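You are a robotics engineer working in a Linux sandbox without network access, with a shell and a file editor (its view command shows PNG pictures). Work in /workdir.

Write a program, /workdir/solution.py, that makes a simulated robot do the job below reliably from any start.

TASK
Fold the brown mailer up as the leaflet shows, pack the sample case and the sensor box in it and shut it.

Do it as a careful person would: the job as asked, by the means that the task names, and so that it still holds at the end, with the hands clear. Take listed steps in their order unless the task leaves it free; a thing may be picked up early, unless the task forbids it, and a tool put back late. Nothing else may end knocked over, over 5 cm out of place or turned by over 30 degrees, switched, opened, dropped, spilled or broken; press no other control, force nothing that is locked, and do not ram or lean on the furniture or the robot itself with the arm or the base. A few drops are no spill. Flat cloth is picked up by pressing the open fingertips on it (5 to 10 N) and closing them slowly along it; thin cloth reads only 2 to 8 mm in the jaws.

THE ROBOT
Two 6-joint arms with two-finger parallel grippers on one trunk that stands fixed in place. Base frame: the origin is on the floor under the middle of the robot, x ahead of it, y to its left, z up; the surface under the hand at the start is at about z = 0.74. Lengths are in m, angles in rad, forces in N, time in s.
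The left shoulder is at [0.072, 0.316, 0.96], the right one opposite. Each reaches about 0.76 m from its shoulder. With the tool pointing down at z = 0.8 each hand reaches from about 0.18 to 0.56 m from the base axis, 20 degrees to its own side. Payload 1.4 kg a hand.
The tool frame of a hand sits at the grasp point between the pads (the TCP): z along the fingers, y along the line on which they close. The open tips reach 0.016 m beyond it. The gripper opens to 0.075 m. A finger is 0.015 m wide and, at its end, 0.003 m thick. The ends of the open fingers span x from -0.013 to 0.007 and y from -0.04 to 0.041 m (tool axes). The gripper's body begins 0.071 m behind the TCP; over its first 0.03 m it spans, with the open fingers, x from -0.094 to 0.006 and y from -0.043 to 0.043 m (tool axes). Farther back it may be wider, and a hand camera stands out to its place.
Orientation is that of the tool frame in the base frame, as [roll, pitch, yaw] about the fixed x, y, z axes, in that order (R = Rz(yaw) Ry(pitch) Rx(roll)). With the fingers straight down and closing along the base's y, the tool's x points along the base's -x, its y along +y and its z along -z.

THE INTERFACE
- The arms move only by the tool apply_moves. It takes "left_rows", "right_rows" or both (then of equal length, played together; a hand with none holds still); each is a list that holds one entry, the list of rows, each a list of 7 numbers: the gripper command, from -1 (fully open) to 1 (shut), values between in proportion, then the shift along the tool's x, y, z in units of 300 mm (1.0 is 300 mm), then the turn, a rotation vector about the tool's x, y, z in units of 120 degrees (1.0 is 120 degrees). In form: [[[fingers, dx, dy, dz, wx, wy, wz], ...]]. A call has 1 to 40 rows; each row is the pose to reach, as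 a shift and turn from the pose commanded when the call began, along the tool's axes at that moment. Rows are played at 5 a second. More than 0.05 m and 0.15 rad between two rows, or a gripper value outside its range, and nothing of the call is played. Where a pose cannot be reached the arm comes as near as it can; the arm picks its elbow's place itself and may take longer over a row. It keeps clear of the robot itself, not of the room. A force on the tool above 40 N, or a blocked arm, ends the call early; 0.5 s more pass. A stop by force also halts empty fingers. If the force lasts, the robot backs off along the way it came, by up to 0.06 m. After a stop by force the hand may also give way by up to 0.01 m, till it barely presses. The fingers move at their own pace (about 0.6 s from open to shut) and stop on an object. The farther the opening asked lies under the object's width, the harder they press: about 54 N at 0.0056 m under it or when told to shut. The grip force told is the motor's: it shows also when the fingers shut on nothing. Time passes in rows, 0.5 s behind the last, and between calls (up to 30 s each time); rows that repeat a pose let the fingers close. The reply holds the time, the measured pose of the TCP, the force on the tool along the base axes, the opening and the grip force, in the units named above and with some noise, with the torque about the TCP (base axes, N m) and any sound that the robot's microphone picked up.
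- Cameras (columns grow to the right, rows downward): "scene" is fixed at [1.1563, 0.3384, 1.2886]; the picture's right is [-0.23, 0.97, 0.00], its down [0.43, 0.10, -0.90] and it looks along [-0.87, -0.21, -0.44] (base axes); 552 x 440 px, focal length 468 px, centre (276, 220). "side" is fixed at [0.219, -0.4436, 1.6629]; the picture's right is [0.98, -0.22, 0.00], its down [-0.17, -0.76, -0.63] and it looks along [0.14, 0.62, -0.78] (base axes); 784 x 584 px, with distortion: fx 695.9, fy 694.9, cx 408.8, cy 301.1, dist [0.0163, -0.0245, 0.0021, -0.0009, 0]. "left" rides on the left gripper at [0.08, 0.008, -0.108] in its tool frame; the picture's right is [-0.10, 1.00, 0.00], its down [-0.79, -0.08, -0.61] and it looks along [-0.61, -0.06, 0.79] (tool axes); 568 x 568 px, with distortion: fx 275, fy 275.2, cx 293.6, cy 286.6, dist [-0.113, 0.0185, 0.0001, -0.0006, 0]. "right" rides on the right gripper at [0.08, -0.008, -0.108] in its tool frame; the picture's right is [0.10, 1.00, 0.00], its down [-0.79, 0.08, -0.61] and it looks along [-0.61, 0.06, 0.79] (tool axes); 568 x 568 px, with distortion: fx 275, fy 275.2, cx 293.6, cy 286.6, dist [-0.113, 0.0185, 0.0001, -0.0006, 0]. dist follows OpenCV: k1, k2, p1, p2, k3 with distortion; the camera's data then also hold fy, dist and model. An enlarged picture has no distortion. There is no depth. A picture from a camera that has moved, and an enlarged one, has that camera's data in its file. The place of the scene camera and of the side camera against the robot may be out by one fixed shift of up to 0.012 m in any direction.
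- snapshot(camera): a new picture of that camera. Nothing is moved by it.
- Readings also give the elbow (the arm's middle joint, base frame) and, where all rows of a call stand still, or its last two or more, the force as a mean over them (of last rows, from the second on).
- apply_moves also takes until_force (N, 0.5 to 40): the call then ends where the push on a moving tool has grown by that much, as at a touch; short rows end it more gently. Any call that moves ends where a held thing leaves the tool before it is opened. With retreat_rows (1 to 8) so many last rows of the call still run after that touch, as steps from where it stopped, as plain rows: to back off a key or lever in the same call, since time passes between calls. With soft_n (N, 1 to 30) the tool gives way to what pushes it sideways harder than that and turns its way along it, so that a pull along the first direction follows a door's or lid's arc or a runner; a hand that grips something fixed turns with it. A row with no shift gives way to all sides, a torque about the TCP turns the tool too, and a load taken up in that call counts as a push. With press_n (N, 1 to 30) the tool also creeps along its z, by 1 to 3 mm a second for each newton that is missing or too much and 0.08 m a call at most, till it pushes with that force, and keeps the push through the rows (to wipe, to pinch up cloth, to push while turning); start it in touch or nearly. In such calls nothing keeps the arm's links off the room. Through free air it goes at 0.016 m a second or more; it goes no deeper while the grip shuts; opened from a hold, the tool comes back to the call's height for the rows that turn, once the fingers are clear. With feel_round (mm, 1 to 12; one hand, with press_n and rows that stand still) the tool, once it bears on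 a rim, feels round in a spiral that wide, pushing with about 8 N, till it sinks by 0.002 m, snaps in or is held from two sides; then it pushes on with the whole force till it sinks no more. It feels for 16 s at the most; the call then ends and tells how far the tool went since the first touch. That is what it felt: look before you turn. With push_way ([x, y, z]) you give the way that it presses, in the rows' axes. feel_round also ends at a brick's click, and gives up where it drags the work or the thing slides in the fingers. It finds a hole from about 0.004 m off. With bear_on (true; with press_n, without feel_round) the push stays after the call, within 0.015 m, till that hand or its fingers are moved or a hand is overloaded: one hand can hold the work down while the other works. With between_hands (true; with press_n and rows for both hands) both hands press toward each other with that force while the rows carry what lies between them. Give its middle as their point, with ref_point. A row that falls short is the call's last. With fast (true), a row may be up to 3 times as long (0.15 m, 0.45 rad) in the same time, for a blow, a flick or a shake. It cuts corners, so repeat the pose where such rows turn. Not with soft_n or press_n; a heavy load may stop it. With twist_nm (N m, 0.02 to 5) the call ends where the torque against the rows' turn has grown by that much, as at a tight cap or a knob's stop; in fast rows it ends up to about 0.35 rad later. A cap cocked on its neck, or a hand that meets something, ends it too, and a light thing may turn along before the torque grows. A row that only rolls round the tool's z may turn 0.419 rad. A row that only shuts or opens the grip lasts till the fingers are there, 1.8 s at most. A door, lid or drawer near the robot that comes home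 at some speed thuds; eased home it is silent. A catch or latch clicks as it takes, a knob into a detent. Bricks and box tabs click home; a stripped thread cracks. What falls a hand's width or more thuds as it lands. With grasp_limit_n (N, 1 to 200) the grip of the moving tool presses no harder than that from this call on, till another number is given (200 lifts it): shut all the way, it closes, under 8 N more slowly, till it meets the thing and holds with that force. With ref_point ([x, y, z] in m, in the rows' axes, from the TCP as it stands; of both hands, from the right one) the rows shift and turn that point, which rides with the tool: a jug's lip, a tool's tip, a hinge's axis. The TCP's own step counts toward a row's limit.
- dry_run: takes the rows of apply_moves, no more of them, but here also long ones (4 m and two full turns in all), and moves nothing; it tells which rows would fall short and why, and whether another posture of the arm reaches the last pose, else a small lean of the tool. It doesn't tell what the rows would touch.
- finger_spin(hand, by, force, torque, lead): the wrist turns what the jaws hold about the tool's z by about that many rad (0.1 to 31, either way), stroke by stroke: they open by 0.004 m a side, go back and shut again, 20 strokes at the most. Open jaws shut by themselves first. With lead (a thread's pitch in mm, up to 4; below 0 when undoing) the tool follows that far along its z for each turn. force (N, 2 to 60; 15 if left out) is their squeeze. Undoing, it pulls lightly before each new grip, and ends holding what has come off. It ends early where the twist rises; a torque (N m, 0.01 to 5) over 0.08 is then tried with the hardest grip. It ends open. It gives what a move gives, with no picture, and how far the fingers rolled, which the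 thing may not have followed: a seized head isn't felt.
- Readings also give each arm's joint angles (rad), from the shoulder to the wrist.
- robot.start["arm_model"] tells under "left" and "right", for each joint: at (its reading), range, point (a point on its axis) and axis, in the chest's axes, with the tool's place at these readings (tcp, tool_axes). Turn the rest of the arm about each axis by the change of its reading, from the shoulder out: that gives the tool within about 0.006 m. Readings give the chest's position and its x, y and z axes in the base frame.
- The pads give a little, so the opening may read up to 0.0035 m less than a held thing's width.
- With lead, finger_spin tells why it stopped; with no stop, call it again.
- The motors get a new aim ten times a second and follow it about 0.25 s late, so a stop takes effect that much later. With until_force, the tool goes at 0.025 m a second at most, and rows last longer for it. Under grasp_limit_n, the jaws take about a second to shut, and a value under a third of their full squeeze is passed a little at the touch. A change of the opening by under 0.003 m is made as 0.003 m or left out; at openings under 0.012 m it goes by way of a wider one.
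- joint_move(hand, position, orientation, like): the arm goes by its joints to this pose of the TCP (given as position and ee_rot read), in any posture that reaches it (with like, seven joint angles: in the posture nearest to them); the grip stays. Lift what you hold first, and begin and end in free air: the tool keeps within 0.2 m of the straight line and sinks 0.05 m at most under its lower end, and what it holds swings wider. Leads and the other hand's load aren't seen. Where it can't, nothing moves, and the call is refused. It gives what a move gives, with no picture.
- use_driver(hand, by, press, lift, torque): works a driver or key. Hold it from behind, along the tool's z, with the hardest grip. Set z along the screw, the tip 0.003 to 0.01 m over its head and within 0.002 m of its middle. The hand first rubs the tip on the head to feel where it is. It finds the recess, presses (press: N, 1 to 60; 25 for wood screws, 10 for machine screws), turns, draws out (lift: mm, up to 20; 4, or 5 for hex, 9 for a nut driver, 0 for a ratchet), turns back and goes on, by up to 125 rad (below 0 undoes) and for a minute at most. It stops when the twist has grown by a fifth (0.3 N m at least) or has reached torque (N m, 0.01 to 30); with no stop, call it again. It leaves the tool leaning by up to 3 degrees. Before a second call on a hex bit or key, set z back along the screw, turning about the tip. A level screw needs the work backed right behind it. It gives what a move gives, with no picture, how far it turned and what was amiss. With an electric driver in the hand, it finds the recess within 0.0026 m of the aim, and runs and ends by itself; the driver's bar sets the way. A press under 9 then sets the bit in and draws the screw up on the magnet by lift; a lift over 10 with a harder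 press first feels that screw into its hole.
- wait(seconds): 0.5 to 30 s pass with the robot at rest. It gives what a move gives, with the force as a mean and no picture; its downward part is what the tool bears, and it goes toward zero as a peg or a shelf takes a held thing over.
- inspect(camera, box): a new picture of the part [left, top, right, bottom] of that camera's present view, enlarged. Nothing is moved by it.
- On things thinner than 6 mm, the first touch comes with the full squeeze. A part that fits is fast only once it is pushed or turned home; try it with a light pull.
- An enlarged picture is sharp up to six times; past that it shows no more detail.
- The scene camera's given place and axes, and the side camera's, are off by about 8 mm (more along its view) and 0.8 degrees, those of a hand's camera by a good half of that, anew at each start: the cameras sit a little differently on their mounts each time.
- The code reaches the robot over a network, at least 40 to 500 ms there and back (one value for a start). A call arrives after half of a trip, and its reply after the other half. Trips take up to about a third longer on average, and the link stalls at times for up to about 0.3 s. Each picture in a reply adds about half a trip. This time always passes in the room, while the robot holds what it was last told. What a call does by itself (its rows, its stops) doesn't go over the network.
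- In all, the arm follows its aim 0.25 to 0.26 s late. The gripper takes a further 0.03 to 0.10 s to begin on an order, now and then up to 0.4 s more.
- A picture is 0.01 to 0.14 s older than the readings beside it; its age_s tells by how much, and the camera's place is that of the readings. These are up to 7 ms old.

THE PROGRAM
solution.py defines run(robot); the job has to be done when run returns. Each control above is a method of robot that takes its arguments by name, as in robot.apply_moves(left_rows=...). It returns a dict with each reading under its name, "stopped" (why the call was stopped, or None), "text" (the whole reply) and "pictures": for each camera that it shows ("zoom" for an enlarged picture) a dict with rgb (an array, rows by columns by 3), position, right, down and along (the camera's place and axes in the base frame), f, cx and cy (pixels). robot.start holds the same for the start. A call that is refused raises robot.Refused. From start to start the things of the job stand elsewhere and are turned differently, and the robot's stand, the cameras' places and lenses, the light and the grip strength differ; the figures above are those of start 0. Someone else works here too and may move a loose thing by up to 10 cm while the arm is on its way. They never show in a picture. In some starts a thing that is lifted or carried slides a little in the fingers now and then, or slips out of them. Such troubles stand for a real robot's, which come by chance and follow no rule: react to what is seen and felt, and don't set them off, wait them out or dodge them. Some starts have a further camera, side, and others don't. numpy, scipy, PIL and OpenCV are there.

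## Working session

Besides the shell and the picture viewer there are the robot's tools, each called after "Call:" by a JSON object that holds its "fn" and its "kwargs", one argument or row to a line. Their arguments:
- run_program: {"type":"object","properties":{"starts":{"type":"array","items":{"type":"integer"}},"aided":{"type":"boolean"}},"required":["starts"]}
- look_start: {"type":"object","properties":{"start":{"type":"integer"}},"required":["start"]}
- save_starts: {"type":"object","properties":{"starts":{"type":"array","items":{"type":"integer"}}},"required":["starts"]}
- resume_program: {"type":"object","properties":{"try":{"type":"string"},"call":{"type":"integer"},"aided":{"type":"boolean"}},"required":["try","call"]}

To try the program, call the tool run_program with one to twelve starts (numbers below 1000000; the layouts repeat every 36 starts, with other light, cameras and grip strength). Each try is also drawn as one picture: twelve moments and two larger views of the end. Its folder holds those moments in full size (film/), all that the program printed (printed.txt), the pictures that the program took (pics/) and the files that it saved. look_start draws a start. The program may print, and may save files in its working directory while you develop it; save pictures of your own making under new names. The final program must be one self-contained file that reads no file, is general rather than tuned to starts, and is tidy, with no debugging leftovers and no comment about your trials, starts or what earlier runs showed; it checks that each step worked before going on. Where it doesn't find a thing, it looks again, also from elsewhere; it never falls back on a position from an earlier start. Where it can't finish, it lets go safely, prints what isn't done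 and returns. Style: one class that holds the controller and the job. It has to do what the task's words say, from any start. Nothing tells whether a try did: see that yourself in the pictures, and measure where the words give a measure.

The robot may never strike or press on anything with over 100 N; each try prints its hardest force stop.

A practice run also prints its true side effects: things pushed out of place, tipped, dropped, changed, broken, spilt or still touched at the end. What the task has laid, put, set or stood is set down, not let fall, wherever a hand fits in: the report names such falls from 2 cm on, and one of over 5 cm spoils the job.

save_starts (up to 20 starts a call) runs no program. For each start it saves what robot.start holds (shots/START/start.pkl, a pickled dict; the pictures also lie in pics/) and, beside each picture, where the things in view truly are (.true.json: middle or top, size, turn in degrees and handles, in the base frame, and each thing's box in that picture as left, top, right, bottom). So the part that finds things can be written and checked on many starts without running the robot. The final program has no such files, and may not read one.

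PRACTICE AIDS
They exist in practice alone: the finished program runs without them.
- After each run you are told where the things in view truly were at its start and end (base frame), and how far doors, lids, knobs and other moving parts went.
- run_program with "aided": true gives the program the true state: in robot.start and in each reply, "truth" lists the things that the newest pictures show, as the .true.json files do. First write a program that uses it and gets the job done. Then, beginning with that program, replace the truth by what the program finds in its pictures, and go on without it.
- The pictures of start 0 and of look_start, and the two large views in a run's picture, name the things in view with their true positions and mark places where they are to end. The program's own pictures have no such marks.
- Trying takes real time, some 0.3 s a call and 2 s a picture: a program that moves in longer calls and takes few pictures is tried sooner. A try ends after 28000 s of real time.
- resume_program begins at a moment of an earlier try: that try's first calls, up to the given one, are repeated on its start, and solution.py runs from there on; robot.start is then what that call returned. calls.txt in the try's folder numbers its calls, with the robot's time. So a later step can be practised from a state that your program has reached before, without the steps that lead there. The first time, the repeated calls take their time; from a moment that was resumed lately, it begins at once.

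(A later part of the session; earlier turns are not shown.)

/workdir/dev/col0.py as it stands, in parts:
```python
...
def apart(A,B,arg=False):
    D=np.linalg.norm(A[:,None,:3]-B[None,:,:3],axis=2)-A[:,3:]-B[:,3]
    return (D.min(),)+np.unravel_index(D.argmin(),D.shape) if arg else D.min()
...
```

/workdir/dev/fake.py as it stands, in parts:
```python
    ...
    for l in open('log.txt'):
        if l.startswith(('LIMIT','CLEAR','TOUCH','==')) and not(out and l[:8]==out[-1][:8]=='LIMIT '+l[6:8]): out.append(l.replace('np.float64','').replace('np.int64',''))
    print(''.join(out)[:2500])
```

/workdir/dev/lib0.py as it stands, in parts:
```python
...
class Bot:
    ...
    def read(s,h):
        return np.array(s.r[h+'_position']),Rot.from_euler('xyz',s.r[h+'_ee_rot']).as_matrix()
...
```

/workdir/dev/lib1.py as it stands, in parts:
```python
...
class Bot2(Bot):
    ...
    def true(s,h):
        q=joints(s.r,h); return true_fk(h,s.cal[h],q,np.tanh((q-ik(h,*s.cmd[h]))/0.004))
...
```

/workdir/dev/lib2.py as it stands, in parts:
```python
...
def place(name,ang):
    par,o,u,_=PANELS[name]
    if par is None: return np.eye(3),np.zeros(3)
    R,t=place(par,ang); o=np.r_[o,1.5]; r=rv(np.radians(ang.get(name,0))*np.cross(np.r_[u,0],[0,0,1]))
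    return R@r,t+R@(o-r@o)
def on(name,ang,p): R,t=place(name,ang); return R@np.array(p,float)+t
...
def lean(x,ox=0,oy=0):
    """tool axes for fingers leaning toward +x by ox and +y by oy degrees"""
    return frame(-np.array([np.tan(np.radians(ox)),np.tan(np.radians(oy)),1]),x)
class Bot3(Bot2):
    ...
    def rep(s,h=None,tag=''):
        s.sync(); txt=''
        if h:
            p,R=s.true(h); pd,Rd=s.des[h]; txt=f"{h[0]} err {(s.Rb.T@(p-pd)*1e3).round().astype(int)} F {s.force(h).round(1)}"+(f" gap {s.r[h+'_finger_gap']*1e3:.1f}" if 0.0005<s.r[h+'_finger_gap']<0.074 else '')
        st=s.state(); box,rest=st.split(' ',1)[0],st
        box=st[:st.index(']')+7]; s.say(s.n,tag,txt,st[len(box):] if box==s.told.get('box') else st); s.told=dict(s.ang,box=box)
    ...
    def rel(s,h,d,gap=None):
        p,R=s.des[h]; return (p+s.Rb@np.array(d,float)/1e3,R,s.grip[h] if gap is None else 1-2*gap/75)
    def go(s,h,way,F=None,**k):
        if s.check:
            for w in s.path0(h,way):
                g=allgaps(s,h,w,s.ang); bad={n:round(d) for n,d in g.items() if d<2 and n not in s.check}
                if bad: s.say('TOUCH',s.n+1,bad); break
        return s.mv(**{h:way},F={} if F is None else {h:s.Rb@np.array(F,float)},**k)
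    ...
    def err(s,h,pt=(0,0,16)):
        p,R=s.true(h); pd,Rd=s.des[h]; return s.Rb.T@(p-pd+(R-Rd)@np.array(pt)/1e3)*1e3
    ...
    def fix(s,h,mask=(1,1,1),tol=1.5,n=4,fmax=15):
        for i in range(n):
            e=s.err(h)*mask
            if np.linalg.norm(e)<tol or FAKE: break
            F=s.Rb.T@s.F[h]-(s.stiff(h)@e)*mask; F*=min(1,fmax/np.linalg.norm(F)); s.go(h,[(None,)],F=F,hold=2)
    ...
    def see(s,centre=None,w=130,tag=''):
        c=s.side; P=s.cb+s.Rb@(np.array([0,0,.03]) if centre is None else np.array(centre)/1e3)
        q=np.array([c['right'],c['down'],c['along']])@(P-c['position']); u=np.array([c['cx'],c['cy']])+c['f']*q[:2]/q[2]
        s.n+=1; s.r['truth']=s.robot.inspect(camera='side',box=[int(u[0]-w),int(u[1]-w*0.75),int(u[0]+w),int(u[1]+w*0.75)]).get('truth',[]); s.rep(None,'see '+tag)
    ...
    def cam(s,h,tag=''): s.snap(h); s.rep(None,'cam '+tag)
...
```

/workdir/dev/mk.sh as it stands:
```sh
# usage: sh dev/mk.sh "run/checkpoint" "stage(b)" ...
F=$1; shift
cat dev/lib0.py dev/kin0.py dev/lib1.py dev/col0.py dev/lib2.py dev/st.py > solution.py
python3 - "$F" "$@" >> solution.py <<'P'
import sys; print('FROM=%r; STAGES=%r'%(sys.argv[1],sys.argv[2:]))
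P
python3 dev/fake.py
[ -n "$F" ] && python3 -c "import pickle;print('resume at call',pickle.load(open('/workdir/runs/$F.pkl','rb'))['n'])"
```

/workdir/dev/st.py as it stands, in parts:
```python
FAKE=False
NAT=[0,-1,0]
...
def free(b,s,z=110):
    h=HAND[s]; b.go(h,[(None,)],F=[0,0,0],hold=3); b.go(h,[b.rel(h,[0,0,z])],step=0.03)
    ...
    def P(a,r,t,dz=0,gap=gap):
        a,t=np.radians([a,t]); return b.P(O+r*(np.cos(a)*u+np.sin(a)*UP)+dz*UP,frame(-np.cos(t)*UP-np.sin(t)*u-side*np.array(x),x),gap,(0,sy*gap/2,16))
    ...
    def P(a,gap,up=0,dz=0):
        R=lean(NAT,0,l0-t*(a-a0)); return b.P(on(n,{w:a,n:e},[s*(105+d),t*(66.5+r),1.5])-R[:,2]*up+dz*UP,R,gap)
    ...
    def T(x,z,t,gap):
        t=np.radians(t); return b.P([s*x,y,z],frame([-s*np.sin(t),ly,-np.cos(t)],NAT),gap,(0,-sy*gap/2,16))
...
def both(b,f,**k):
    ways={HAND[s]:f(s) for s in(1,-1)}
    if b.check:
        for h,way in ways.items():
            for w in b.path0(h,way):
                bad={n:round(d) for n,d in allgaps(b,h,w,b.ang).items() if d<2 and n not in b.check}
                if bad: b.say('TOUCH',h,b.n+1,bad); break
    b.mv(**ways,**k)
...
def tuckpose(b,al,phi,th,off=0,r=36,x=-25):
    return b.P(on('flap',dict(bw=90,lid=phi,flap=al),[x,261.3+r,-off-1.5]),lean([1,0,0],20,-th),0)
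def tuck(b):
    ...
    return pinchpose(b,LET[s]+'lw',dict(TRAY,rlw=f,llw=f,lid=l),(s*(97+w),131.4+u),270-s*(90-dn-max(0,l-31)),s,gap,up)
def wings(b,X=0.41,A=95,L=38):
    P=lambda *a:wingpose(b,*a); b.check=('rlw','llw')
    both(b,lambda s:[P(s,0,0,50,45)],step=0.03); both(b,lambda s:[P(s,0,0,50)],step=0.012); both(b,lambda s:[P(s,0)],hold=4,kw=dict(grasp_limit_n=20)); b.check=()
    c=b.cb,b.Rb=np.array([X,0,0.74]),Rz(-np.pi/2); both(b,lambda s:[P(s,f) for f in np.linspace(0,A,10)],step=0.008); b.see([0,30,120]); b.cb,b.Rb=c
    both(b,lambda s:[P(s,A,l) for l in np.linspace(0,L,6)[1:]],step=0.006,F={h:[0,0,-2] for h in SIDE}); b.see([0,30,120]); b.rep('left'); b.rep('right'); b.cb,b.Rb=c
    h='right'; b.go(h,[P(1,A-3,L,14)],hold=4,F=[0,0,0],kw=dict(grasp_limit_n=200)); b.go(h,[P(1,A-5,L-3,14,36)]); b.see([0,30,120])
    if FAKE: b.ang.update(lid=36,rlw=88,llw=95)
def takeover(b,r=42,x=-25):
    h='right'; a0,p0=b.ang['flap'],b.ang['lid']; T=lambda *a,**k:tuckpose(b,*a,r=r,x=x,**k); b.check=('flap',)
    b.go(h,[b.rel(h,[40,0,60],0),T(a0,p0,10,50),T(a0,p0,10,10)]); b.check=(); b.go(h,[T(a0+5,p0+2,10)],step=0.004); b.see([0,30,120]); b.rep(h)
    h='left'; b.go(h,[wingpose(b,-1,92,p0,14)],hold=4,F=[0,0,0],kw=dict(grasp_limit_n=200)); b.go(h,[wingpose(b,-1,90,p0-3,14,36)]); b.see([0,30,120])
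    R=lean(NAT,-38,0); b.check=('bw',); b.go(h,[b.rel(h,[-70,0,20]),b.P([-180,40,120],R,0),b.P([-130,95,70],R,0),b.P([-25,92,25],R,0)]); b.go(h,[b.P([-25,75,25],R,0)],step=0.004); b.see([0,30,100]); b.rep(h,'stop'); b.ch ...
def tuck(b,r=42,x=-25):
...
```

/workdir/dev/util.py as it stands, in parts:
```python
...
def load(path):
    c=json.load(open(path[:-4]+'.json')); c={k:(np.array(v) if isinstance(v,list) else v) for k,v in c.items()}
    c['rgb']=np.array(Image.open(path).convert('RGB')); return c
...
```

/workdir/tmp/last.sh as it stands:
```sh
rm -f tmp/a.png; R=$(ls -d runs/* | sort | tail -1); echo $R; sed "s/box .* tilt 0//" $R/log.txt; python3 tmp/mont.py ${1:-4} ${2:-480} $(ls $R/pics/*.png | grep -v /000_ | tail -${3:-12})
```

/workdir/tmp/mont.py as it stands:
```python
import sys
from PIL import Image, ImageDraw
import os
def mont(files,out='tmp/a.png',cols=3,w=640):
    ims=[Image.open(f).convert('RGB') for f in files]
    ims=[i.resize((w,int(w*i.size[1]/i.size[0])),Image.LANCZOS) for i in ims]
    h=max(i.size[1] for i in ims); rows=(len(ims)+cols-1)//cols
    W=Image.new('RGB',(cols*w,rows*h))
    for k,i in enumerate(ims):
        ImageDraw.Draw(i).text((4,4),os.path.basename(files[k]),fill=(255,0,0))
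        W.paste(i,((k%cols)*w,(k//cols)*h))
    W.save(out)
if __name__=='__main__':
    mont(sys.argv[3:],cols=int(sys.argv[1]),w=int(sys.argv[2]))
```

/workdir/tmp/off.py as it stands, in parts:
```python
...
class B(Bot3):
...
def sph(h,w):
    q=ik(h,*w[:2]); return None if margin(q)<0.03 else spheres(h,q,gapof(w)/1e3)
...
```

View /workdir/tmp/a.png

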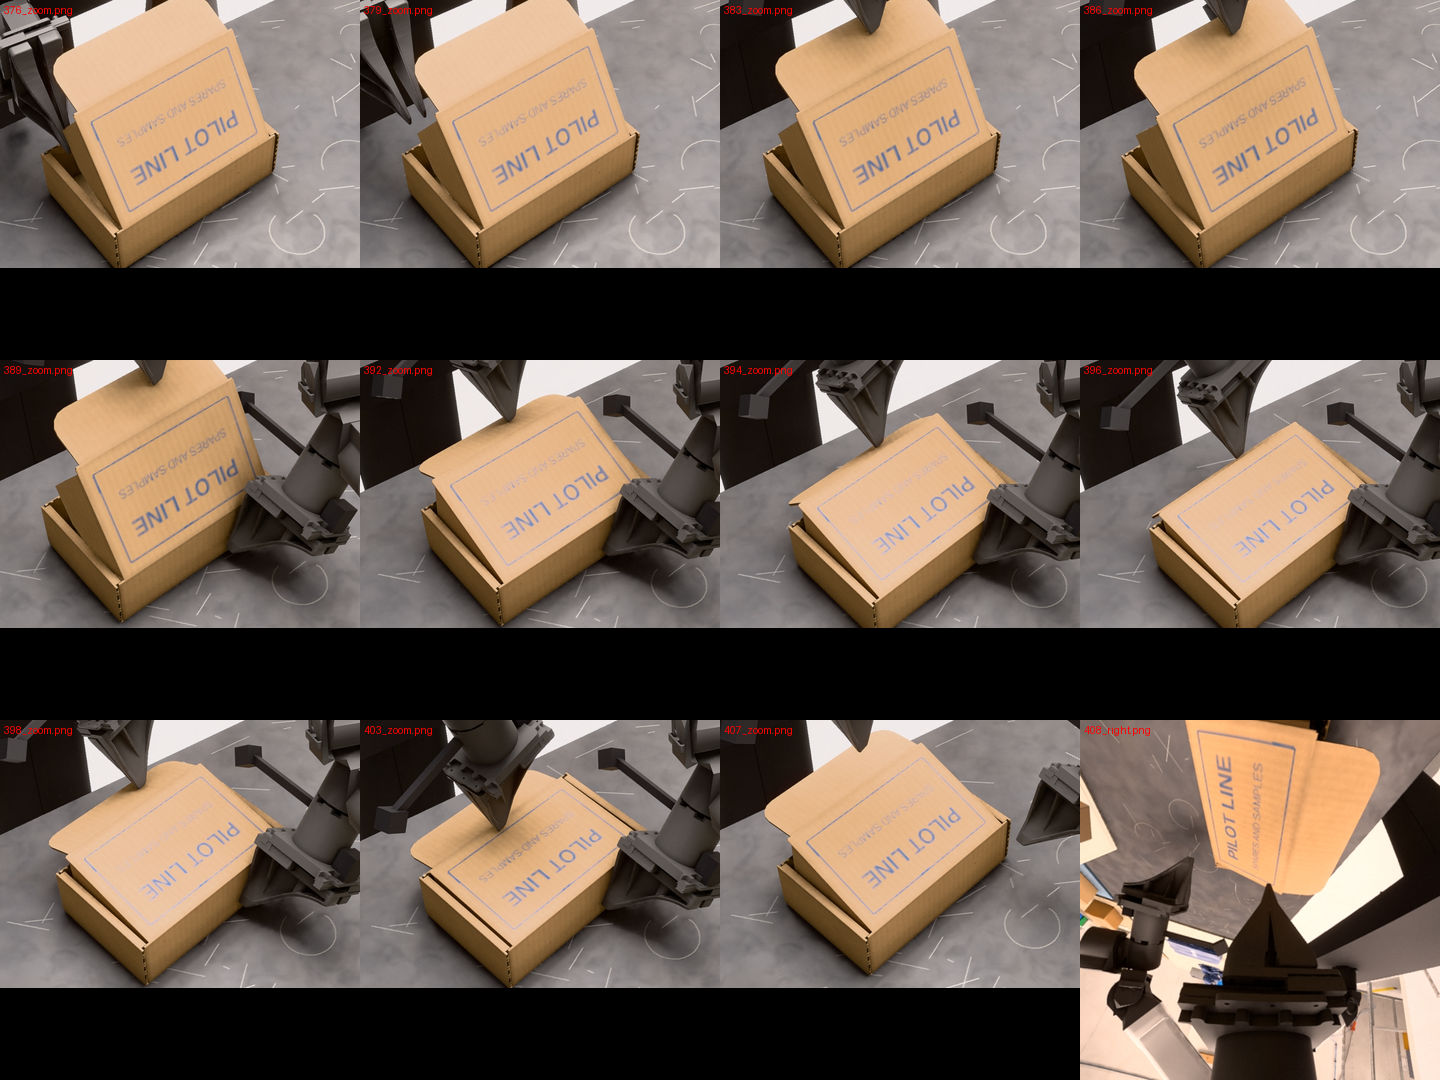

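```bash
cd /workdir; python3 - <<'E'
s=open('dev/st.py').read()
s=s.replace("both(b,lambda s:[P(s,0)],hold=4,kw=dict(grasp_limit_n=20)); b.check=()","both(b,lambda s:[P(s,0)],hold=4); b.check=()").replace("X=0.41,A=95,L=38","X=0.41,A=94,L=35")
s=s[:s.index('    R=lean(NAT,-38,0); b.check=(\'bw\',)')]
s+='''    R=lean(NAT,-38,0); b.check=('bw','table'); b.go(h,[b.rel(h,[-70,-10,20]),b.P([-190,40,120],R,0),b.P([-130,100,70],R,0),b.P([5,92,15],R,0)]); b.go(h,[b.P([5,75,3],R,0)],step=0.004); b.go(h,[(None,)],F=[0,0,-14],hold=3); b.see([0,30,100]); b.rep(h,'stop'); b.check=()
def tuck(b,r=44,x=-25):
    h='right'; T=lambda *a,**k:tuckpose(b,*a,r=r,x=x,**k); c=b.cb,b.Rb; e0=b.err('left')[1]
    for (al,ph,th),f in zip([(50,45,12),(65,50,18),(85,51,25),(105,53,30),(120,56,32),(120,62,32),(120,67,32)],[1.5,2,1.5,0.5,0,0,0]):
        b.cb=c[0]+c[1]@[0,(b.err('left')[1]-e0)/1e3,0]; b.Rb=c[1]; t=np.radians(ph+15)
        b.go(h,[T(al,ph,th)],step=0.004,F=b.Rb.T@b.F[h]+f*np.array([0,np.sin(t),-np.cos(t)])); b.fix(h,(0,1,1),2.5,2); b.see([0,0,80]); b.rep(h,f'{al} {ph} left {b.err("left").round()}')
    R=lean([1,0,0],20,-10); b.go(h,[b.rel(h,[0,-32,0])],F=[0,0,0],step=0.008); b.see([0,0,80]); b.go(h,[b.P([0,-85,135],R,0),b.P([0,-45,135],R,0)])
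    b.go(h,[b.P([0,-42,115],R,0),b.P([0,-52,68],R,0)],step=0.006,F=[0,0,-4]); b.go(h,[(None,)],F=[0,0,-12],hold=4); b.see([0,0,80]); b.rep(h,'pressed')
    free(b,1); b.go('left',[(None,)],F=[0,0,0],hold=2); b.go('left',[b.rel('left',[-40,30,60])]); b.see([0,0,60]); b.cam('right')
'''
open('dev/st.py','w').write(s)
E
sh dev/mk.sh 047_start14/flapcrease "wings(b)" "takeover(b,44)" "tuck(b)"
```

```text
== wings(b)
== takeover(b,44)
TOUCH 326 {'llw': 2}
LIMIT left [ 0.9324  0.1594  3.0689 -1.4853  2.5113  0.1793]
TOUCH 327 {'lid': 0}
== tuck(b)

resume at call 309
```

Call:
{"fn": "resume_program", "kwargs": {
  "try": "047_start14",
  "call": 309,
  "aided": true
}}

```text
start 14: the program ran to its end; ended at 689 s after 58 calls; force stops 0; side effects: none; picture: runs/051_start14/film.png
truly, at the start (base frame, m): brown mailer middle [0.366, 0.078, 0.741], turned -94.0 degrees; sample case middle [0.484, 0.337, 0.749], turned -36.0 degrees; brown mailer inside top [0.37, 0.078, 0.743], turned -94.0 degrees; sensor box middle [0.458, -0.275, 0.75], turned -55.0 degrees; brown mailer right wall top middle [0.352, -0.098, 0.741], turned to 0.0 degrees (shut 90.0, open 0.0); brown mailer right outer wall middle [0.355, -0.062, 0.741], turned to 0.0 degrees (shut 90.0, open 0.0); brown mailer right inner wall middle [0.349, -0.133, 0.741], turned to 0.0 degrees (shut 90.0, open 0.0); brown mailer right front ear middle [0.258, -0.049, 0.741], turned to -0.0 degrees (shut 90.0, open 0.0); brown mailer right back ear middle [0.453, -0.063, 0.741], turned to 0.0 degrees (shut 90.0, open 0.0); brown mailer front wall middle [0.267, 0.086, 0.741], turned to 0.0 degrees (shut 90.0, open 0.0); brown mailer back wall middle [0.465, 0.071, 0.741], turned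 to -0.0 degrees (shut 90.0, open 0.0); brown mailer right lid wing middle [0.554, -0.058, 0.741], turned to 0.0 degrees (shut 90.0, open 0.0); brown mailer left inner wall middle [0.382, 0.29, 0.741], turned to 0.0 degrees (shut 90.0, open 0.0); brown mailer lid middle [0.562, 0.063, 0.741], turned to -0.0 degrees (shut 90.0, open 0.0); brown mailer left front ear middle [0.278, 0.22, 0.741], turned to -0.0 degrees (shut 90.0, open 0.0); brown mailer left wall top middle [0.379, 0.255, 0.741], turned to 0.0 degrees (shut 90.0, open 0.0)
truly, at the end (base frame, m): brown mailer middle [0.421, -0.039, 0.741], turned -85.0 degrees; sample case middle [0.389, -0.035, 0.752], turned -88.0 degrees; brown mailer inside top [0.425, -0.039, 0.743], turned -85.0 degrees; sensor box middle [0.452, -0.046, 0.753], turned 92.0 degrees; brown mailer back wall middle [0.487, -0.034, 0.774], turned to 90.3 degrees (shut 90.0, open 0.0); brown mailer tuck flap middle [0.344, -0.045, 0.843], turned to 56.2 degrees (shut 90.0, open 0.0); brown mailer left wall top middle [0.413, 0.066, 0.806], turned to 92.9 degrees (shut 90.0, open 0.0); brown mailer left lid wing middle [0.409, 0.058, 0.811], turned to 88.5 degrees (shut 90.0, open 0.0); brown mailer left inner wall middle [0.413, 0.062, 0.774], turned to 86.4 degrees (shut 90.0, open 0.0); brown mailer left outer wall middle [0.413, 0.069, 0.774], turned to 89.6 degrees (shut 90.0, open 0.0); brown mailer lid middle [0.428, -0.039, 0.833], turned to 65.9 degrees (shut 90.0, open 0.0); brown mailer front wall middle [0.355, -0.044, 0.774], turned to 90.9 degrees (shut 90.0, open 0.0); brown mailer right lid wing middle [0.425, -0.137, 0.811], turned to 88.5 degrees (shut 90.0, open 0.0); brown mailer right wall top middle [0.43,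 -0.144, 0.806], turned to 93.6 degrees (shut 90.0, open 0.0); brown mailer right back ear middle [0.466, -0.141, 0.773], turned to 89.6 degrees (shut 90.0, open 0.0); brown mailer right inner wall middle [0.429, -0.14, 0.774], turned to 85.7 degrees (shut 90.0, open 0.0)
truly, parts that move: brown mailer right wall top turns from 90 (shut) to 0 (open) degrees: 0 at the start, 0 to 93.7 on the way, 93.6 at the end; brown mailer right outer wall turns from 90 (shut) to 0 (open) degrees: 0 at the start, 0 to 89.6 on the way, 89.6 at the end; brown mailer right inner wall turns from 90 (shut) to 0 (open) degrees: 0 at the start, 0 to 85.7 on the way, 85.7 at the end; brown mailer right front ear turns from 90 (shut) to 0 (open) degrees: -0 at the start, -0 to -0 on the way, -0 at the end; brown mailer right back ear turns from 90 (shut) to 0 (open) degrees: 0 at the start, 0 to 89.6 on the way, 89.6 at the end; brown mailer front wall turns from 90 (shut) to 0 (open) degrees: 0 at the start, 0 to 91.2 on the way, 90.9 at the end; brown mailer back wall turns from 90 (shut) to 0 (open) degrees: -0 at the start, -0 to 91.2 on the way, 90.3 at the end; brown mailer right lid wing turns from 90 (shut) to 0 (open) degrees: 0 at the start, -1.4 to 94.1 on the way, 88.5 at the end
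```

```bash
cd /workdir; sh tmp/last.sh 4 300 12
```

```text
runs/051_start14
== wings(b)
314 see   box [413.  -2.] -90.0 rlw=94 llw=94
316 see   box [410.  -1.] -91.0 lid=30
316  l err [ 0  1 -1] F [-0.6 -3.5 -1.5] gap 2.0  
316  r err [ 5  0 -3] F [ 0.2 -3.2 -0.8] gap 2.2  
319 see    rlw=84
CHECKPOINT wings 319
== takeover(b,44)
322 see   box [410.  -1.] -90.0 flap=37
322  r err [2 4 1] F [-0.7 -0.3 -0.4]  
325 see   box [409.  -1.] -90.0 llw=83 flap=40
TOUCH 326 {'llw': -1}
TOUCH 327 {'lid': 0, 'llw': 1}
TOUCH 328 {'lid': 1, 'llw': 0}
329 see   box [402. -27.] -94.0 llw=88
329 stop l err [-7  5 -1] F [  1.9  -0.9 -14.9]  
CHECKPOINT takeover44 329
== tuck(b)
333 see   box [401. -30.] -94.0 rlw=88 lid=44 flap=50
333 50 45 left [-7.  6. -1.] r err [-1 -1  1] F [ 0.9 -1.  -3.9]  
337 see   box [407. -32.] -94.0 lid=55 flap=48
337 65 50 left [-7.  6. -2.] r err [ 3 -1 -3] F [-0.3  1.5 -0.3]  
339 see   box [409. -32.] -94.0 lid=58 flap=61
339 85 51 left [-7.  6. -2.] r err [ 3 -2  0] F [-1.2  4.3 -3. ]  
343 see   box [419. -36.] -89.0 lid=67 flap=64
343 105 53 left [-7.  7. -1.] r err [ 8 -4 -4] F [-1.3  5.4  0.2]  
347 see    flap=94
347 120 56 left [-7.  7. -1.] r err [ 7 -2 -2] F [-0.9  8.6 -2.2]  
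351 see   box [421. -37.] -88.0 fw=91
351 120 62 left [-6.  7. -1.] r err [12 -3 -9] F [-0.3 10.1 -7. ]  
355 see    
355 120 67 left [-6.  7. -1.] r err [12 -4 -4] F [-1.3 10.9 -5.5]  
357 see    flap=70
361 see   box [422. -39.] -86.0 lid=84 flap=67
361 pressed r err [ 20 -36 -34] F [ 0.8  0.5 -0.8]  
366 see   box [421. -39.] -85.0 lid=66 flap=56
367 cam    
CHECKPOINT tuck 367
```

View /workdir/tmp/a.png

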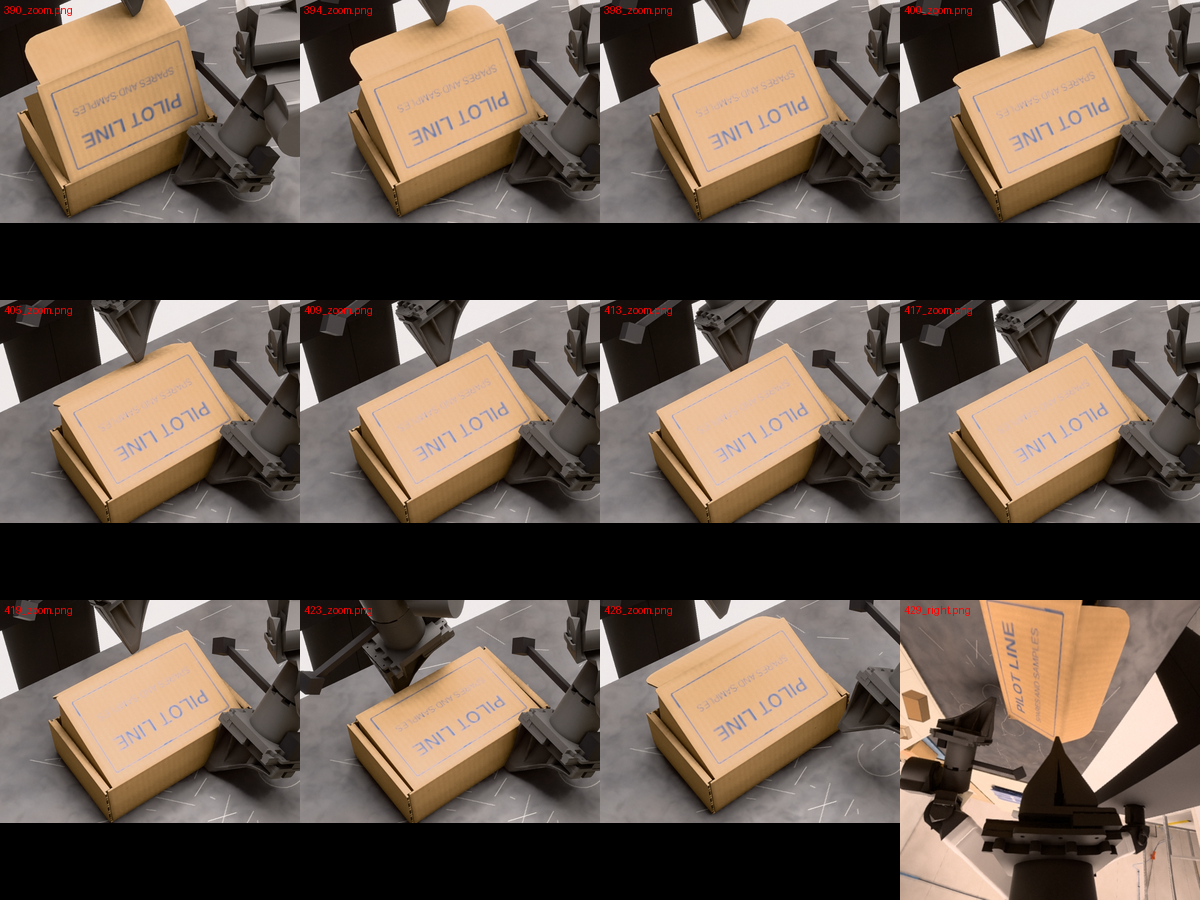

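```bash
cd /workdir; python3 - <<'E'
s=open('dev/st.py').read()
s=s[:s.index('    R=lean(NAT,-38,0); b.check=(\'bw\',\'table\')')].replace("def takeover(b,r=42,x=-25)","def takeover(b,r=46,x=-50)")
s+='''    R=lean(NAT,-40,0); b.check=('bw','table'); b.go(h,[b.rel(h,[-70,0,15]),b.P([-200,50,110],R,0),b.P([-140,105,60],R,0),b.P([-48,92,15],R,0)]); b.go(h,[b.P([-48,73,3],R,0)],step=0.004); b.go(h,[(None,)],F=[0,0,-14],hold=3); b.see([0,30,100]); b.rep(h,'stop'); b.check=()
def onflap(b,h='right'):
    p,R=b.true(h); Rf,t=place('flap',dict(bw=90,lid=b.ang['lid'],flap=b.ang['flap'])); return Rf.T@(b.Rb.T@(p+0.016*R[:,2]-b.cb)*1e3-t)-[0,261.3,0]
def tuck(b,r=46,x=-62):
    h='right'
    for (al,ph,th),f in zip([(45,52,12),(55,64,18),(68,69,25),(80,67,30),(88,60,30),(96,53,30),(108,52,30),(120,56,32),(120,62,32),(120,67,32)],[1,1.5,1.5,1,0.5,0.5,0,0,0,0]):
        t=np.radians(ph+15); q=onflap(b); r=r if FAKE else min(r,q[1])
        b.go(h,[tuckpose(b,al,ph,th,r=r,x=x)],step=0.004,F=b.Rb.T@b.F[h]+f*np.array([0,np.sin(t),-np.cos(t)])); b.fix(h,(0,1,1),2.5,2); b.cam('left'); b.rep(h,f'{al} {ph} on {onflap(b).round()} left {b.err("left").round()}')
    R=lean([1,0,0],20,-10); b.go(h,[b.rel(h,[0,-32,0])],F=[0,0,0],step=0.008); b.see([0,0,80]); b.go(h,[b.P([-30,-85,135],R,0),b.P([-30,-35,135],R,0)])
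    b.go(h,[b.P([-30,-32,115],R,0),b.P([-30,-42,68],R,0)],step=0.006,F=[0,0,-4]); b.go(h,[(None,)],F=[0,0,-12],hold=4); b.see([0,0,80]); b.rep(h,'pressed')
    free(b,1); b.go('left',[(None,)],F=[0,0,0],hold=2); b.go('left',[b.rel('left',[-40,30,60])]); b.see([0,0,60]); b.cam('right')
'''
open('dev/st.py','w').write(s)
E
sh dev/mk.sh 051_start14/wings "takeover(b)" "tuck(b)"
```

```text
== takeover(b)
TOUCH 327 {'base': 0, 'lid': 0, 'lbe': 1, 'low': 0}
TOUCH 328 {'base': 0, 'lid': 0, 'lbe': 1, 'low': 0}
== tuck(b)

resume at call 319
```

```bash
cd /workdir; sed -i 's/b.P(\[-48,73,3\]/b.P([-48,75,3]/' dev/st.py; sh dev/mk.sh 051_start14/wings "takeover(b)" "tuck(b)"
```

```text
== takeover(b)
TOUCH 327 {'low': 2}
TOUCH 328 {'low': 2}
== tuck(b)

resume at call 319
```

Call:
{"fn": "resume_program", "kwargs": {
  "try": "051_start14",
  "call": 319,
  "aided": true
}}

```text
start 14: the program crashed; ended at 644 s after 11 calls; force stops 0; side effects: mailer flap is still touched; picture: runs/052_start14/film.png
truly, at the start (base frame, m): brown mailer middle [0.366, 0.078, 0.741], turned -94.0 degrees; sample case middle [0.484, 0.337, 0.749], turned -36.0 degrees; brown mailer inside top [0.37, 0.078, 0.743], turned -94.0 degrees; sensor box middle [0.458, -0.275, 0.75], turned -55.0 degrees; brown mailer right wall top middle [0.352, -0.098, 0.741], turned to 0.0 degrees (shut 90.0, open 0.0); brown mailer right outer wall middle [0.355, -0.062, 0.741], turned to 0.0 degrees (shut 90.0, open 0.0); brown mailer right inner wall middle [0.349, -0.133, 0.741], turned to 0.0 degrees (shut 90.0, open 0.0); brown mailer right front ear middle [0.258, -0.049, 0.741], turned to -0.0 degrees (shut 90.0, open 0.0); brown mailer right back ear middle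 [0.453, -0.063, 0.741], turned to 0.0 degrees (shut 90.0, open 0.0); brown mailer front wall middle [0.267, 0.086, 0.741], turned to 0.0 degrees (shut 90.0, open 0.0); brown mailer back wall middle [0.465, 0.071, 0.741], turned to -0.0 degrees (shut 90.0, open 0.0); brown mailer right lid wing middle [0.554, -0.058, 0.741], turned to 0.0 degrees (shut 90.0, open 0.0); brown mailer left inner wall middle [0.382, 0.29, 0.741], turned to 0.0 degrees (shut 90.0, open 0.0); brown mailer lid middle [0.562, 0.063, 0.741], turned to -0.0 degrees (shut 90.0, open 0.0); brown mailer left front ear middle [0.278, 0.22, 0.741], turned to -0.0 degrees (shut 90.0, open 0.0); brown mailer left wall top middle [0.379, 0.255, 0.741], turned to 0.0 degrees (shut 90.0, open 0.0)
truly, at the end (base frame, m): brown mailer middle [0.409, -0.001, 0.741], turned -90.0 degrees; sample case middle [0.382, 0.005, 0.752], turned -91.0 degrees; brown mailer inside top [0.413, -0.001, 0.743], turned -90.0 degrees; sensor box middle [0.443, -0.009, 0.753], turned 89.0 degrees; brown mailer tuck flap middle [0.357, -0.001, 0.897], turned to 55.3 degrees (shut 90.0, open 0.0); brown mailer back wall middle [0.475, -0.001, 0.774], turned to 91.2 degrees (shut 90.0, open 0.0); brown mailer left outer wall middle [0.409, 0.108, 0.774], turned to 89.6 degrees (shut 90.0, open 0.0); brown mailer left wall top middle [0.409, 0.104, 0.806], turned to 93.0 degrees (shut 90.0, open 0.0); brown mailer left lid wing middle [0.411, 0.097, 0.838], turned to 87.4 degrees (shut 90.0, open 0.0); brown mailer lid middle [0.43, -0.001, 0.854], turned to 42.0 degrees (shut 90.0, open 0.0); brown mailer front wall middle [0.342, -0.001, 0.774], turned to 89.4 degrees (shut 90.0, open 0.0); brown mailer right back ear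 middle [0.445, -0.106, 0.772], turned to 89.6 degrees (shut 90.0, open 0.0); brown mailer right lid wing middle [0.412, -0.099, 0.838], turned to 87.4 degrees (shut 90.0, open 0.0); brown mailer right inner wall middle [0.41, -0.102, 0.774], turned to 85.7 degrees (shut 90.0, open 0.0); brown mailer right outer wall middle [0.41, -0.109, 0.774], turned to 89.6 degrees (shut 90.0, open 0.0); brown mailer right wall top middle [0.41, -0.106, 0.806], turned to 93.7 degrees (shut 90.0, open 0.0)
truly, parts that move: brown mailer right wall top turns from 90 (shut) to 0 (open) degrees: 0 at the start, 0 to 93.7 on the way, 93.7 at the end; brown mailer right outer wall turns from 90 (shut) to 0 (open) degrees: 0 at the start, 0 to 89.6 on the way, 89.6 at the end; brown mailer right inner wall turns from 90 (shut) to 0 (open) degrees: 0 at the start, 0 to 85.7 on the way, 85.7 at the end; brown mailer right front ear turns from 90 (shut) to 0 (open) degrees: -0 at the start, -0 to -0 on the way, -0 at the end; brown mailer right back ear turns from 90 (shut) to 0 (open) degrees: 0 at the start, 0 to 89.6 on the way, 89.6 at the end; brown mailer front wall turns from 90 (shut) to 0 (open) degrees: 0 at the start, 0 to 89.4 on the way, 89.4 at the end; brown mailer back wall turns from 90 (shut) to 0 (open) degrees: -0 at the start, -0 to 91.2 on the way, 91.2 at the end; brown mailer right lid wing turns from 90 (shut) to 0 (open) degrees: 0 at the start, -1.4 to 94.1 on the way, 87.4 at the end
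Traceback (most recent call last):
  File "solution.py", line 286, in run
    for st in STAGES: b.say('==',st); eval(st); b.save(''.join(c for c in st.replace('(b','',1) if c.isalnum() or c=='-'))
                                      ~~~~^^^^
  File "<string>", line 1, in <module>
  File "solution.py", line 511, in tuck
    b.go(h,[tuckpose(b,al,ph,th,r=r,x=x)],step=0.004,F=b.Rb.T@b.F[h]+f*np.array([0,np.sin(t),-np.cos(t)])); b.fix(h,(0,1,1),2.5,2); b.cam('left'); b.rep(h,f'{al} {ph} on {onflap(b).round()} left {b.err("left").round()}')
    ~~~~^^^^^^^^^^^^^^^^^^^^^^^^^^^^^^^^^^^^^^^^^^^^^^^^^^^^^^^^^^^^^^^^^^^^^^^^^^^^^^^^^^^^^^^^^^^^^^^^^^
  File "solution.py", line 252, in go
    return s.mv(**{h:way},F={} if F is None else {h:s.Rb@np.array(F,float)},**k)
           ~~~~^^^^^^^^^^^^^^^^^^^^^^^^^^^^^^^^^^^^^^^^^^^^^^^^^^^^^^^^^^^^^^^^^
  File "solution.py", line 137, in mv
    assert 'out of reach' not in r['text']
           ^^^^^^^^^^^^^^^^^^^^^^^^^^^^^^^
AssertionError
```

```bash
cd /workdir; sh tmp/last.sh 5 280 15
```

```text
runs/052_start14
== takeover(b)
322 see   box [410.  -1.] -90.0 flap=37
322  r err [3 4 1] F [-0.8 -0.4 -0.3]  
325 see   box [409.  -1.] -90.0 lid=29 llw=83 flap=40
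TOUCH 327 {'low': 2}
TOUCH 328 {'low': 2}
329 see    
329 stop l err [-2  4 -1] F [  0.4  -0.8 -13.4]  
CHECKPOINT takeover 329
== tuck(b)
   > right hand out of reach, approached as far as the arm can: row 14 (row 14: the arm would meet the other arm; short by 0.003 m and 0.0 rad)
```

View /workdir/tmp/a.png

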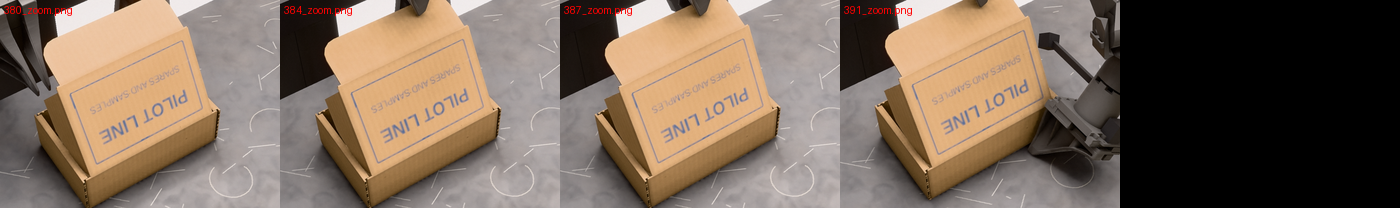

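```bash
cd /workdir; cat > tmp/o5.py <<'E'
exec(open('/workdir/tmp/off.py').read())
b=B(0.409); 
L=b.P([-48,75,-20],lean(NAT,-40,0),0)
d=pickle.load(open('runs/052_start14/takeover.pkl','rb')); L=d['cmd']['left']+(1,)
print(d['cmd']['left'][0],d['des']['left'][0])
for x in(-62,-45,-25):
  for ox in(20,30):
    for al,ph,th in[(45,52,12),(80,67,30),(120,67,32)]:
        w=b.P(on('flap',dict(bw=90,lid=ph,flap=al),[x,261.3+46,-1.5]),lean([1,0,0],ox,-th),0); A,Bb=sph('left',L),sph('right',w); c=apart(A,Bb,True); print(x,ox,al,round(c[0]*1e3),c[1:],(b.Rb.T@(A[c[1],:3]-b.cb)*1e3).round(),(b.Rb.T@(Bb[c[2],:3]-b.cb)*1e3).round())
E
python3 tmp/o5.py | sed 's/np.int64//g'
```

```text
[0.4591 0.0795 0.6998] [0.484  0.0573 0.7553]
-62 20 45 32 ((9), (19)) [-202.  -39.  338.] [-104.  -80.  357.]
-62 20 80 40 ((8), (19)) [-205. -110.  337.] [-111. -143.  283.]
-62 20 120 42 ((8), (19)) [-205. -110.  337.] [-109. -116.  272.]
-62 30 45 67 ((9), (19)) [-202.  -39.  338.] [-66. -78. 361.]
-62 30 80 69 ((8), (19)) [-205. -110.  337.] [ -75. -142.  288.]
-62 30 120 59 ((47), (59)) [-139.  -34.   67.] [-61. -51.  74.]
-45 20 45 48 ((9), (19)) [-202.  -39.  338.] [-86. -78. 357.]
-45 20 80 54 ((8), (19)) [-205. -110.  337.] [ -93. -142.  283.]
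-45 20 120 57 ((8), (19)) [-205. -110.  337.] [ -91. -115.  273.]
-45 30 45 84 ((9), (19)) [-202.  -39.  338.] [-48. -77. 361.]
-45 30 80 85 ((8), (19)) [-205. -110.  337.] [ -57. -140.  288.]
-45 30 120 74 ((47), (62)) [-139.  -34.   67.] [-50. -64. 100.]
-25 20 45 68 ((9), (19)) [-202.  -39.  338.] [-64. -76. 357.]
-25 20 80 73 ((8), (19)) [-205. -110.  337.] [ -72. -141.  283.]
-25 20 120 75 ((8), (19)) [-205. -110.  337.] [ -70. -113.  273.]
-25 30 45 104 ((9), (19)) [-202.  -39.  338.] [-27. -75. 360.]
-25 30 80 104 ((47), (59)) [-139.  -34.   67.] [-24. -81.  83.]
-25 30 120 93 ((47), (62)) [-139.  -34.   67.] [-30. -64. 100.]
```

View /workdir/runs/052_start14/film.png

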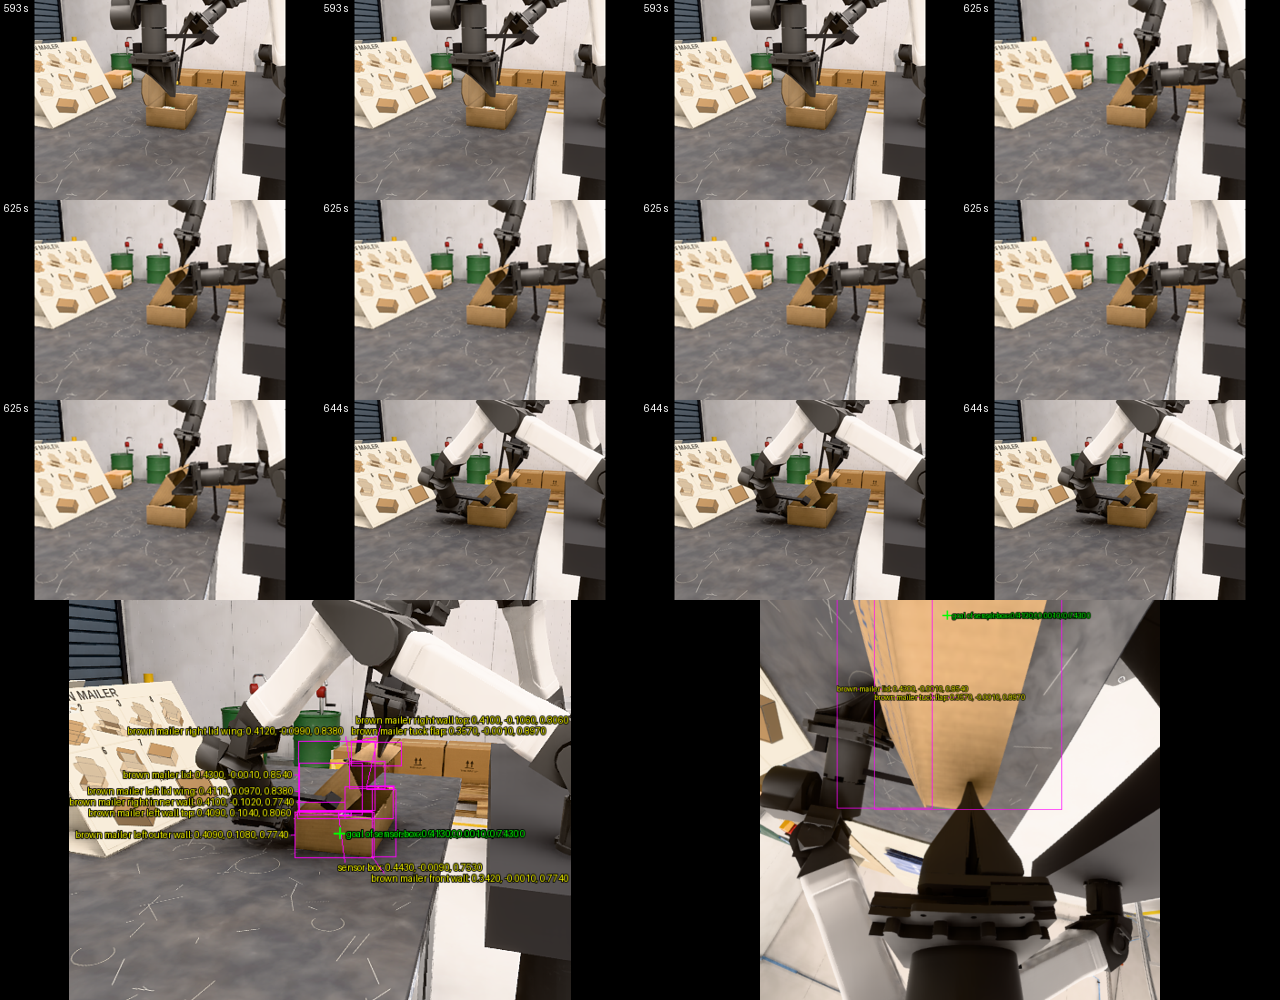

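```bash
cd /workdir; sed -i 's/lean(\[1,0,0\],20,-th)/lean([1,0,0],32,-th)/; s/R=lean(\[1,0,0\],20,-10); b.go(h,\[b.rel(h,\[0,-32,0\])\]/R=lean([1,0,0],25,-10); b.go(h,[b.rel(h,[0,-32,0])]/; s/def tuck(b,r=46,x=-62)/def tuck(b,r=46,x=-56)/' dev/st.py; sh dev/mk.sh 051_start14/wings "takeover(b)" "tuck(b)"
```

```text
== takeover(b)
TOUCH 327 {'low': 2}
TOUCH 328 {'low': 2}
== tuck(b)

resume at call 319
```

Call:
{"fn": "resume_program", "kwargs": {
  "try": "051_start14",
  "call": 319,
  "aided": true
}}

```text
start 14: the program ran to its end; ended at 701 s after 57 calls; force stops 0; side effects: none; picture: runs/053_start14/film.png
truly, at the start (base frame, m): brown mailer middle [0.366, 0.078, 0.741], turned -94.0 degrees; sample case middle [0.484, 0.337, 0.749], turned -36.0 degrees; brown mailer inside top [0.37, 0.078, 0.743], turned -94.0 degrees; sensor box middle [0.458, -0.275, 0.75], turned -55.0 degrees; brown mailer right wall top middle [0.352, -0.098, 0.741], turned to 0.0 degrees (shut 90.0, open 0.0); brown mailer right outer wall middle [0.355, -0.062, 0.741], turned to 0.0 degrees (shut 90.0, open 0.0); brown mailer right inner wall middle [0.349, -0.133, 0.741], turned to 0.0 degrees (shut 90.0, open 0.0); brown mailer right front ear middle [0.258, -0.049, 0.741], turned to -0.0 degrees (shut 90.0, open 0.0); brown mailer right back ear middle [0.453, -0.063, 0.741], turned to 0.0 degrees (shut 90.0, open 0.0); brown mailer front wall middle [0.267, 0.086, 0.741], turned to 0.0 degrees (shut 90.0, open 0.0); brown mailer back wall middle [0.465, 0.071, 0.741], turned to -0.0 degrees (shut 90.0, open 0.0); brown mailer right lid wing middle [0.554, -0.058, 0.741], turned to 0.0 degrees (shut 90.0, open 0.0); brown mailer left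 inner wall middle [0.382, 0.29, 0.741], turned to 0.0 degrees (shut 90.0, open 0.0); brown mailer lid middle [0.562, 0.063, 0.741], turned to -0.0 degrees (shut 90.0, open 0.0); brown mailer left front ear middle [0.278, 0.22, 0.741], turned to -0.0 degrees (shut 90.0, open 0.0); brown mailer left wall top middle [0.379, 0.255, 0.741], turned to 0.0 degrees (shut 90.0, open 0.0)
truly, at the end (base frame, m): brown mailer middle [0.417, -0.008, 0.741], turned -86.0 degrees; brown mailer tuck flap middle [0.331, -0.014, 0.845], turned to 26.3 degrees (shut 90.0, open 0.0); brown mailer left wall top middle [0.41, 0.097, 0.806], turned to 93.0 degrees (shut 90.0, open 0.0); brown mailer left lid wing middle [0.405, 0.089, 0.805], turned to 88.6 degrees (shut 90.0, open 0.0); brown mailer left inner wall middle [0.41, 0.093, 0.774], turned to 86.4 degrees (shut 90.0, open 0.0); brown mailer left outer wall middle [0.409, 0.101, 0.774], turned to 89.6 degrees (shut 90.0, open 0.0); brown mailer lid middle [0.421, -0.007, 0.828], turned to 69.8 degrees (shut 90.0, open 0.0); brown mailer back wall middle [0.483, -0.003, 0.774], turned to 91.1 degrees (shut 90.0, open 0.0); brown mailer front wall middle [0.35, -0.012, 0.774], turned to 89.9 degrees (shut 90.0, open 0.0); brown mailer right lid wing middle [0.418, -0.105, 0.805], turned to 88.6 degrees (shut 90.0, open 0.0); brown mailer right wall top middle [0.424, -0.113, 0.806], turned to 93.6 degrees (shut 90.0, open 0.0); brown mailer right inner wall middle [0.424, -0.109, 0.774], turned to 85.7 degrees (shut 90.0, open 0.0); brown mailer right outer wall middle [0.424, -0.116, 0.774], turned to 89.6 degrees (shut 90.0, open 0.0); brown mailer right back ear middle [0.46, -0.11, 0.772], turned to 89.6 degrees (shut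 90.0, open 0.0); leaflet middle [0.843, 0.033, 0.873], turned -92.0 degrees
truly, parts that move: brown mailer right wall top turns from 90 (shut) to 0 (open) degrees: 0 at the start, 0 to 93.7 on the way, 93.6 at the end; brown mailer right outer wall turns from 90 (shut) to 0 (open) degrees: 0 at the start, 0 to 89.6 on the way, 89.6 at the end; brown mailer right inner wall turns from 90 (shut) to 0 (open) degrees: 0 at the start, 0 to 85.7 on the way, 85.7 at the end; brown mailer right front ear turns from 90 (shut) to 0 (open) degrees: -0 at the start, -0 to 89.6 on the way, 89.6 at the end; brown mailer right back ear turns from 90 (shut) to 0 (open) degrees: 0 at the start, 0 to 89.6 on the way, 89.6 at the end; brown mailer front wall turns from 90 (shut) to 0 (open) degrees: 0 at the start, 0 to 89.9 on the way, 89.9 at the end; brown mailer back wall turns from 90 (shut) to 0 (open) degrees: -0 at the start, -0 to 91.2 on the way, 91.1 at the end; brown mailer right lid wing turns from 90 (shut) to 0 (open) degrees: 0 at the start, 0 to 89 on the way, 88.6 at the end
```

```bash
cd /workdir; sh tmp/last.sh 5 280 15
```

```text
runs/053_start14
== takeover(b)
322 see   box [410.  -1.] -90.0 flap=37
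322  r err [1 4 2] F [-1.3  0.2 -1.8]  
325 see   box [409.  -1.] -90.0 lid=29 llw=83 flap=40
TOUCH 327 {'low': 2}
TOUCH 328 {'low': 2}
329 see    
329 stop l err [-3  4 -1] F [  0.6  -0.8 -13.5]  
CHECKPOINT takeover 329
== tuck(b)
333 cam    rlw=88 lid=49 llw=88 flap=50
333 45 52 on [-54.  47.  -1.] left [-3.  4. -2.] r err [2 2 2] F [ 0.2 -1.8 -1.8]  
337 cam   box [412.   0.] -91.0 lid=67 flap=47
337 55 64 on [-54.  48.   1.] left [-3.  4. -1.] r err [-1 -3 -6] F [ 1.3 -0.8  4.8]  
341 cam   box [418.  -6.] -88.0 lid=82 flap=43
341 68 69 on [-55.  31.   1.] left [-3.  4. -2.] r err [ 11   2 -15] F [-0.1 -1.6  4.2]  
345 cam   box [416.  -7.] -86.0 lid=79 flap=35
345 80 67 on [-48.   1.  -1.] left [-3.  4. -2.] r err [11  4  0] F [-0.6  1.7 -6.8]  
349 cam   box [418.  -8.] -86.0 lid=62
349 88 60 on [-62.  -3. -19.] left [-3.  5. -1.] r err [-5  3 16] F [-0.7  2.1 -2.7]  
353 cam    
353 96 53 on [-46. -14. -19.] left [-3.  5. -1.] r err [10  1  0] F [-0.3  1.8 -2.5]  
357 cam    
357 108 52 on [-46. -20. -27.] left [-2.  4. -1.] r err [10  2 -3] F [ 0.2 -1.9  3. ]  
360 cam    
360 120 56 on [-55.  -9. -28.] left [-2.  4. -1.] r err [ 1 -1 -2] F [ 0.3 -0.9  1.7]  
362 cam    
362 120 62 on [-57.   1. -20.] left [-2.  5. -1.] r err [-1  0  1] F [ 0.4 -0.7  1.3]  
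364 cam    
364 120 67 on [-57.   9. -10.] left [-2.  5. -0.] r err [-1 -1  0] F [-0.1  0.  -0. ]  
366 see    
370 see    lid=88 flap=20
370 pressed r err [ 7 -5  2] F [ -2.3   1.6 -15.9]  
375 see   box [417.  -8.] -86.0 lid=70 flap=26
376 cam    
CHECKPOINT tuck 376
```

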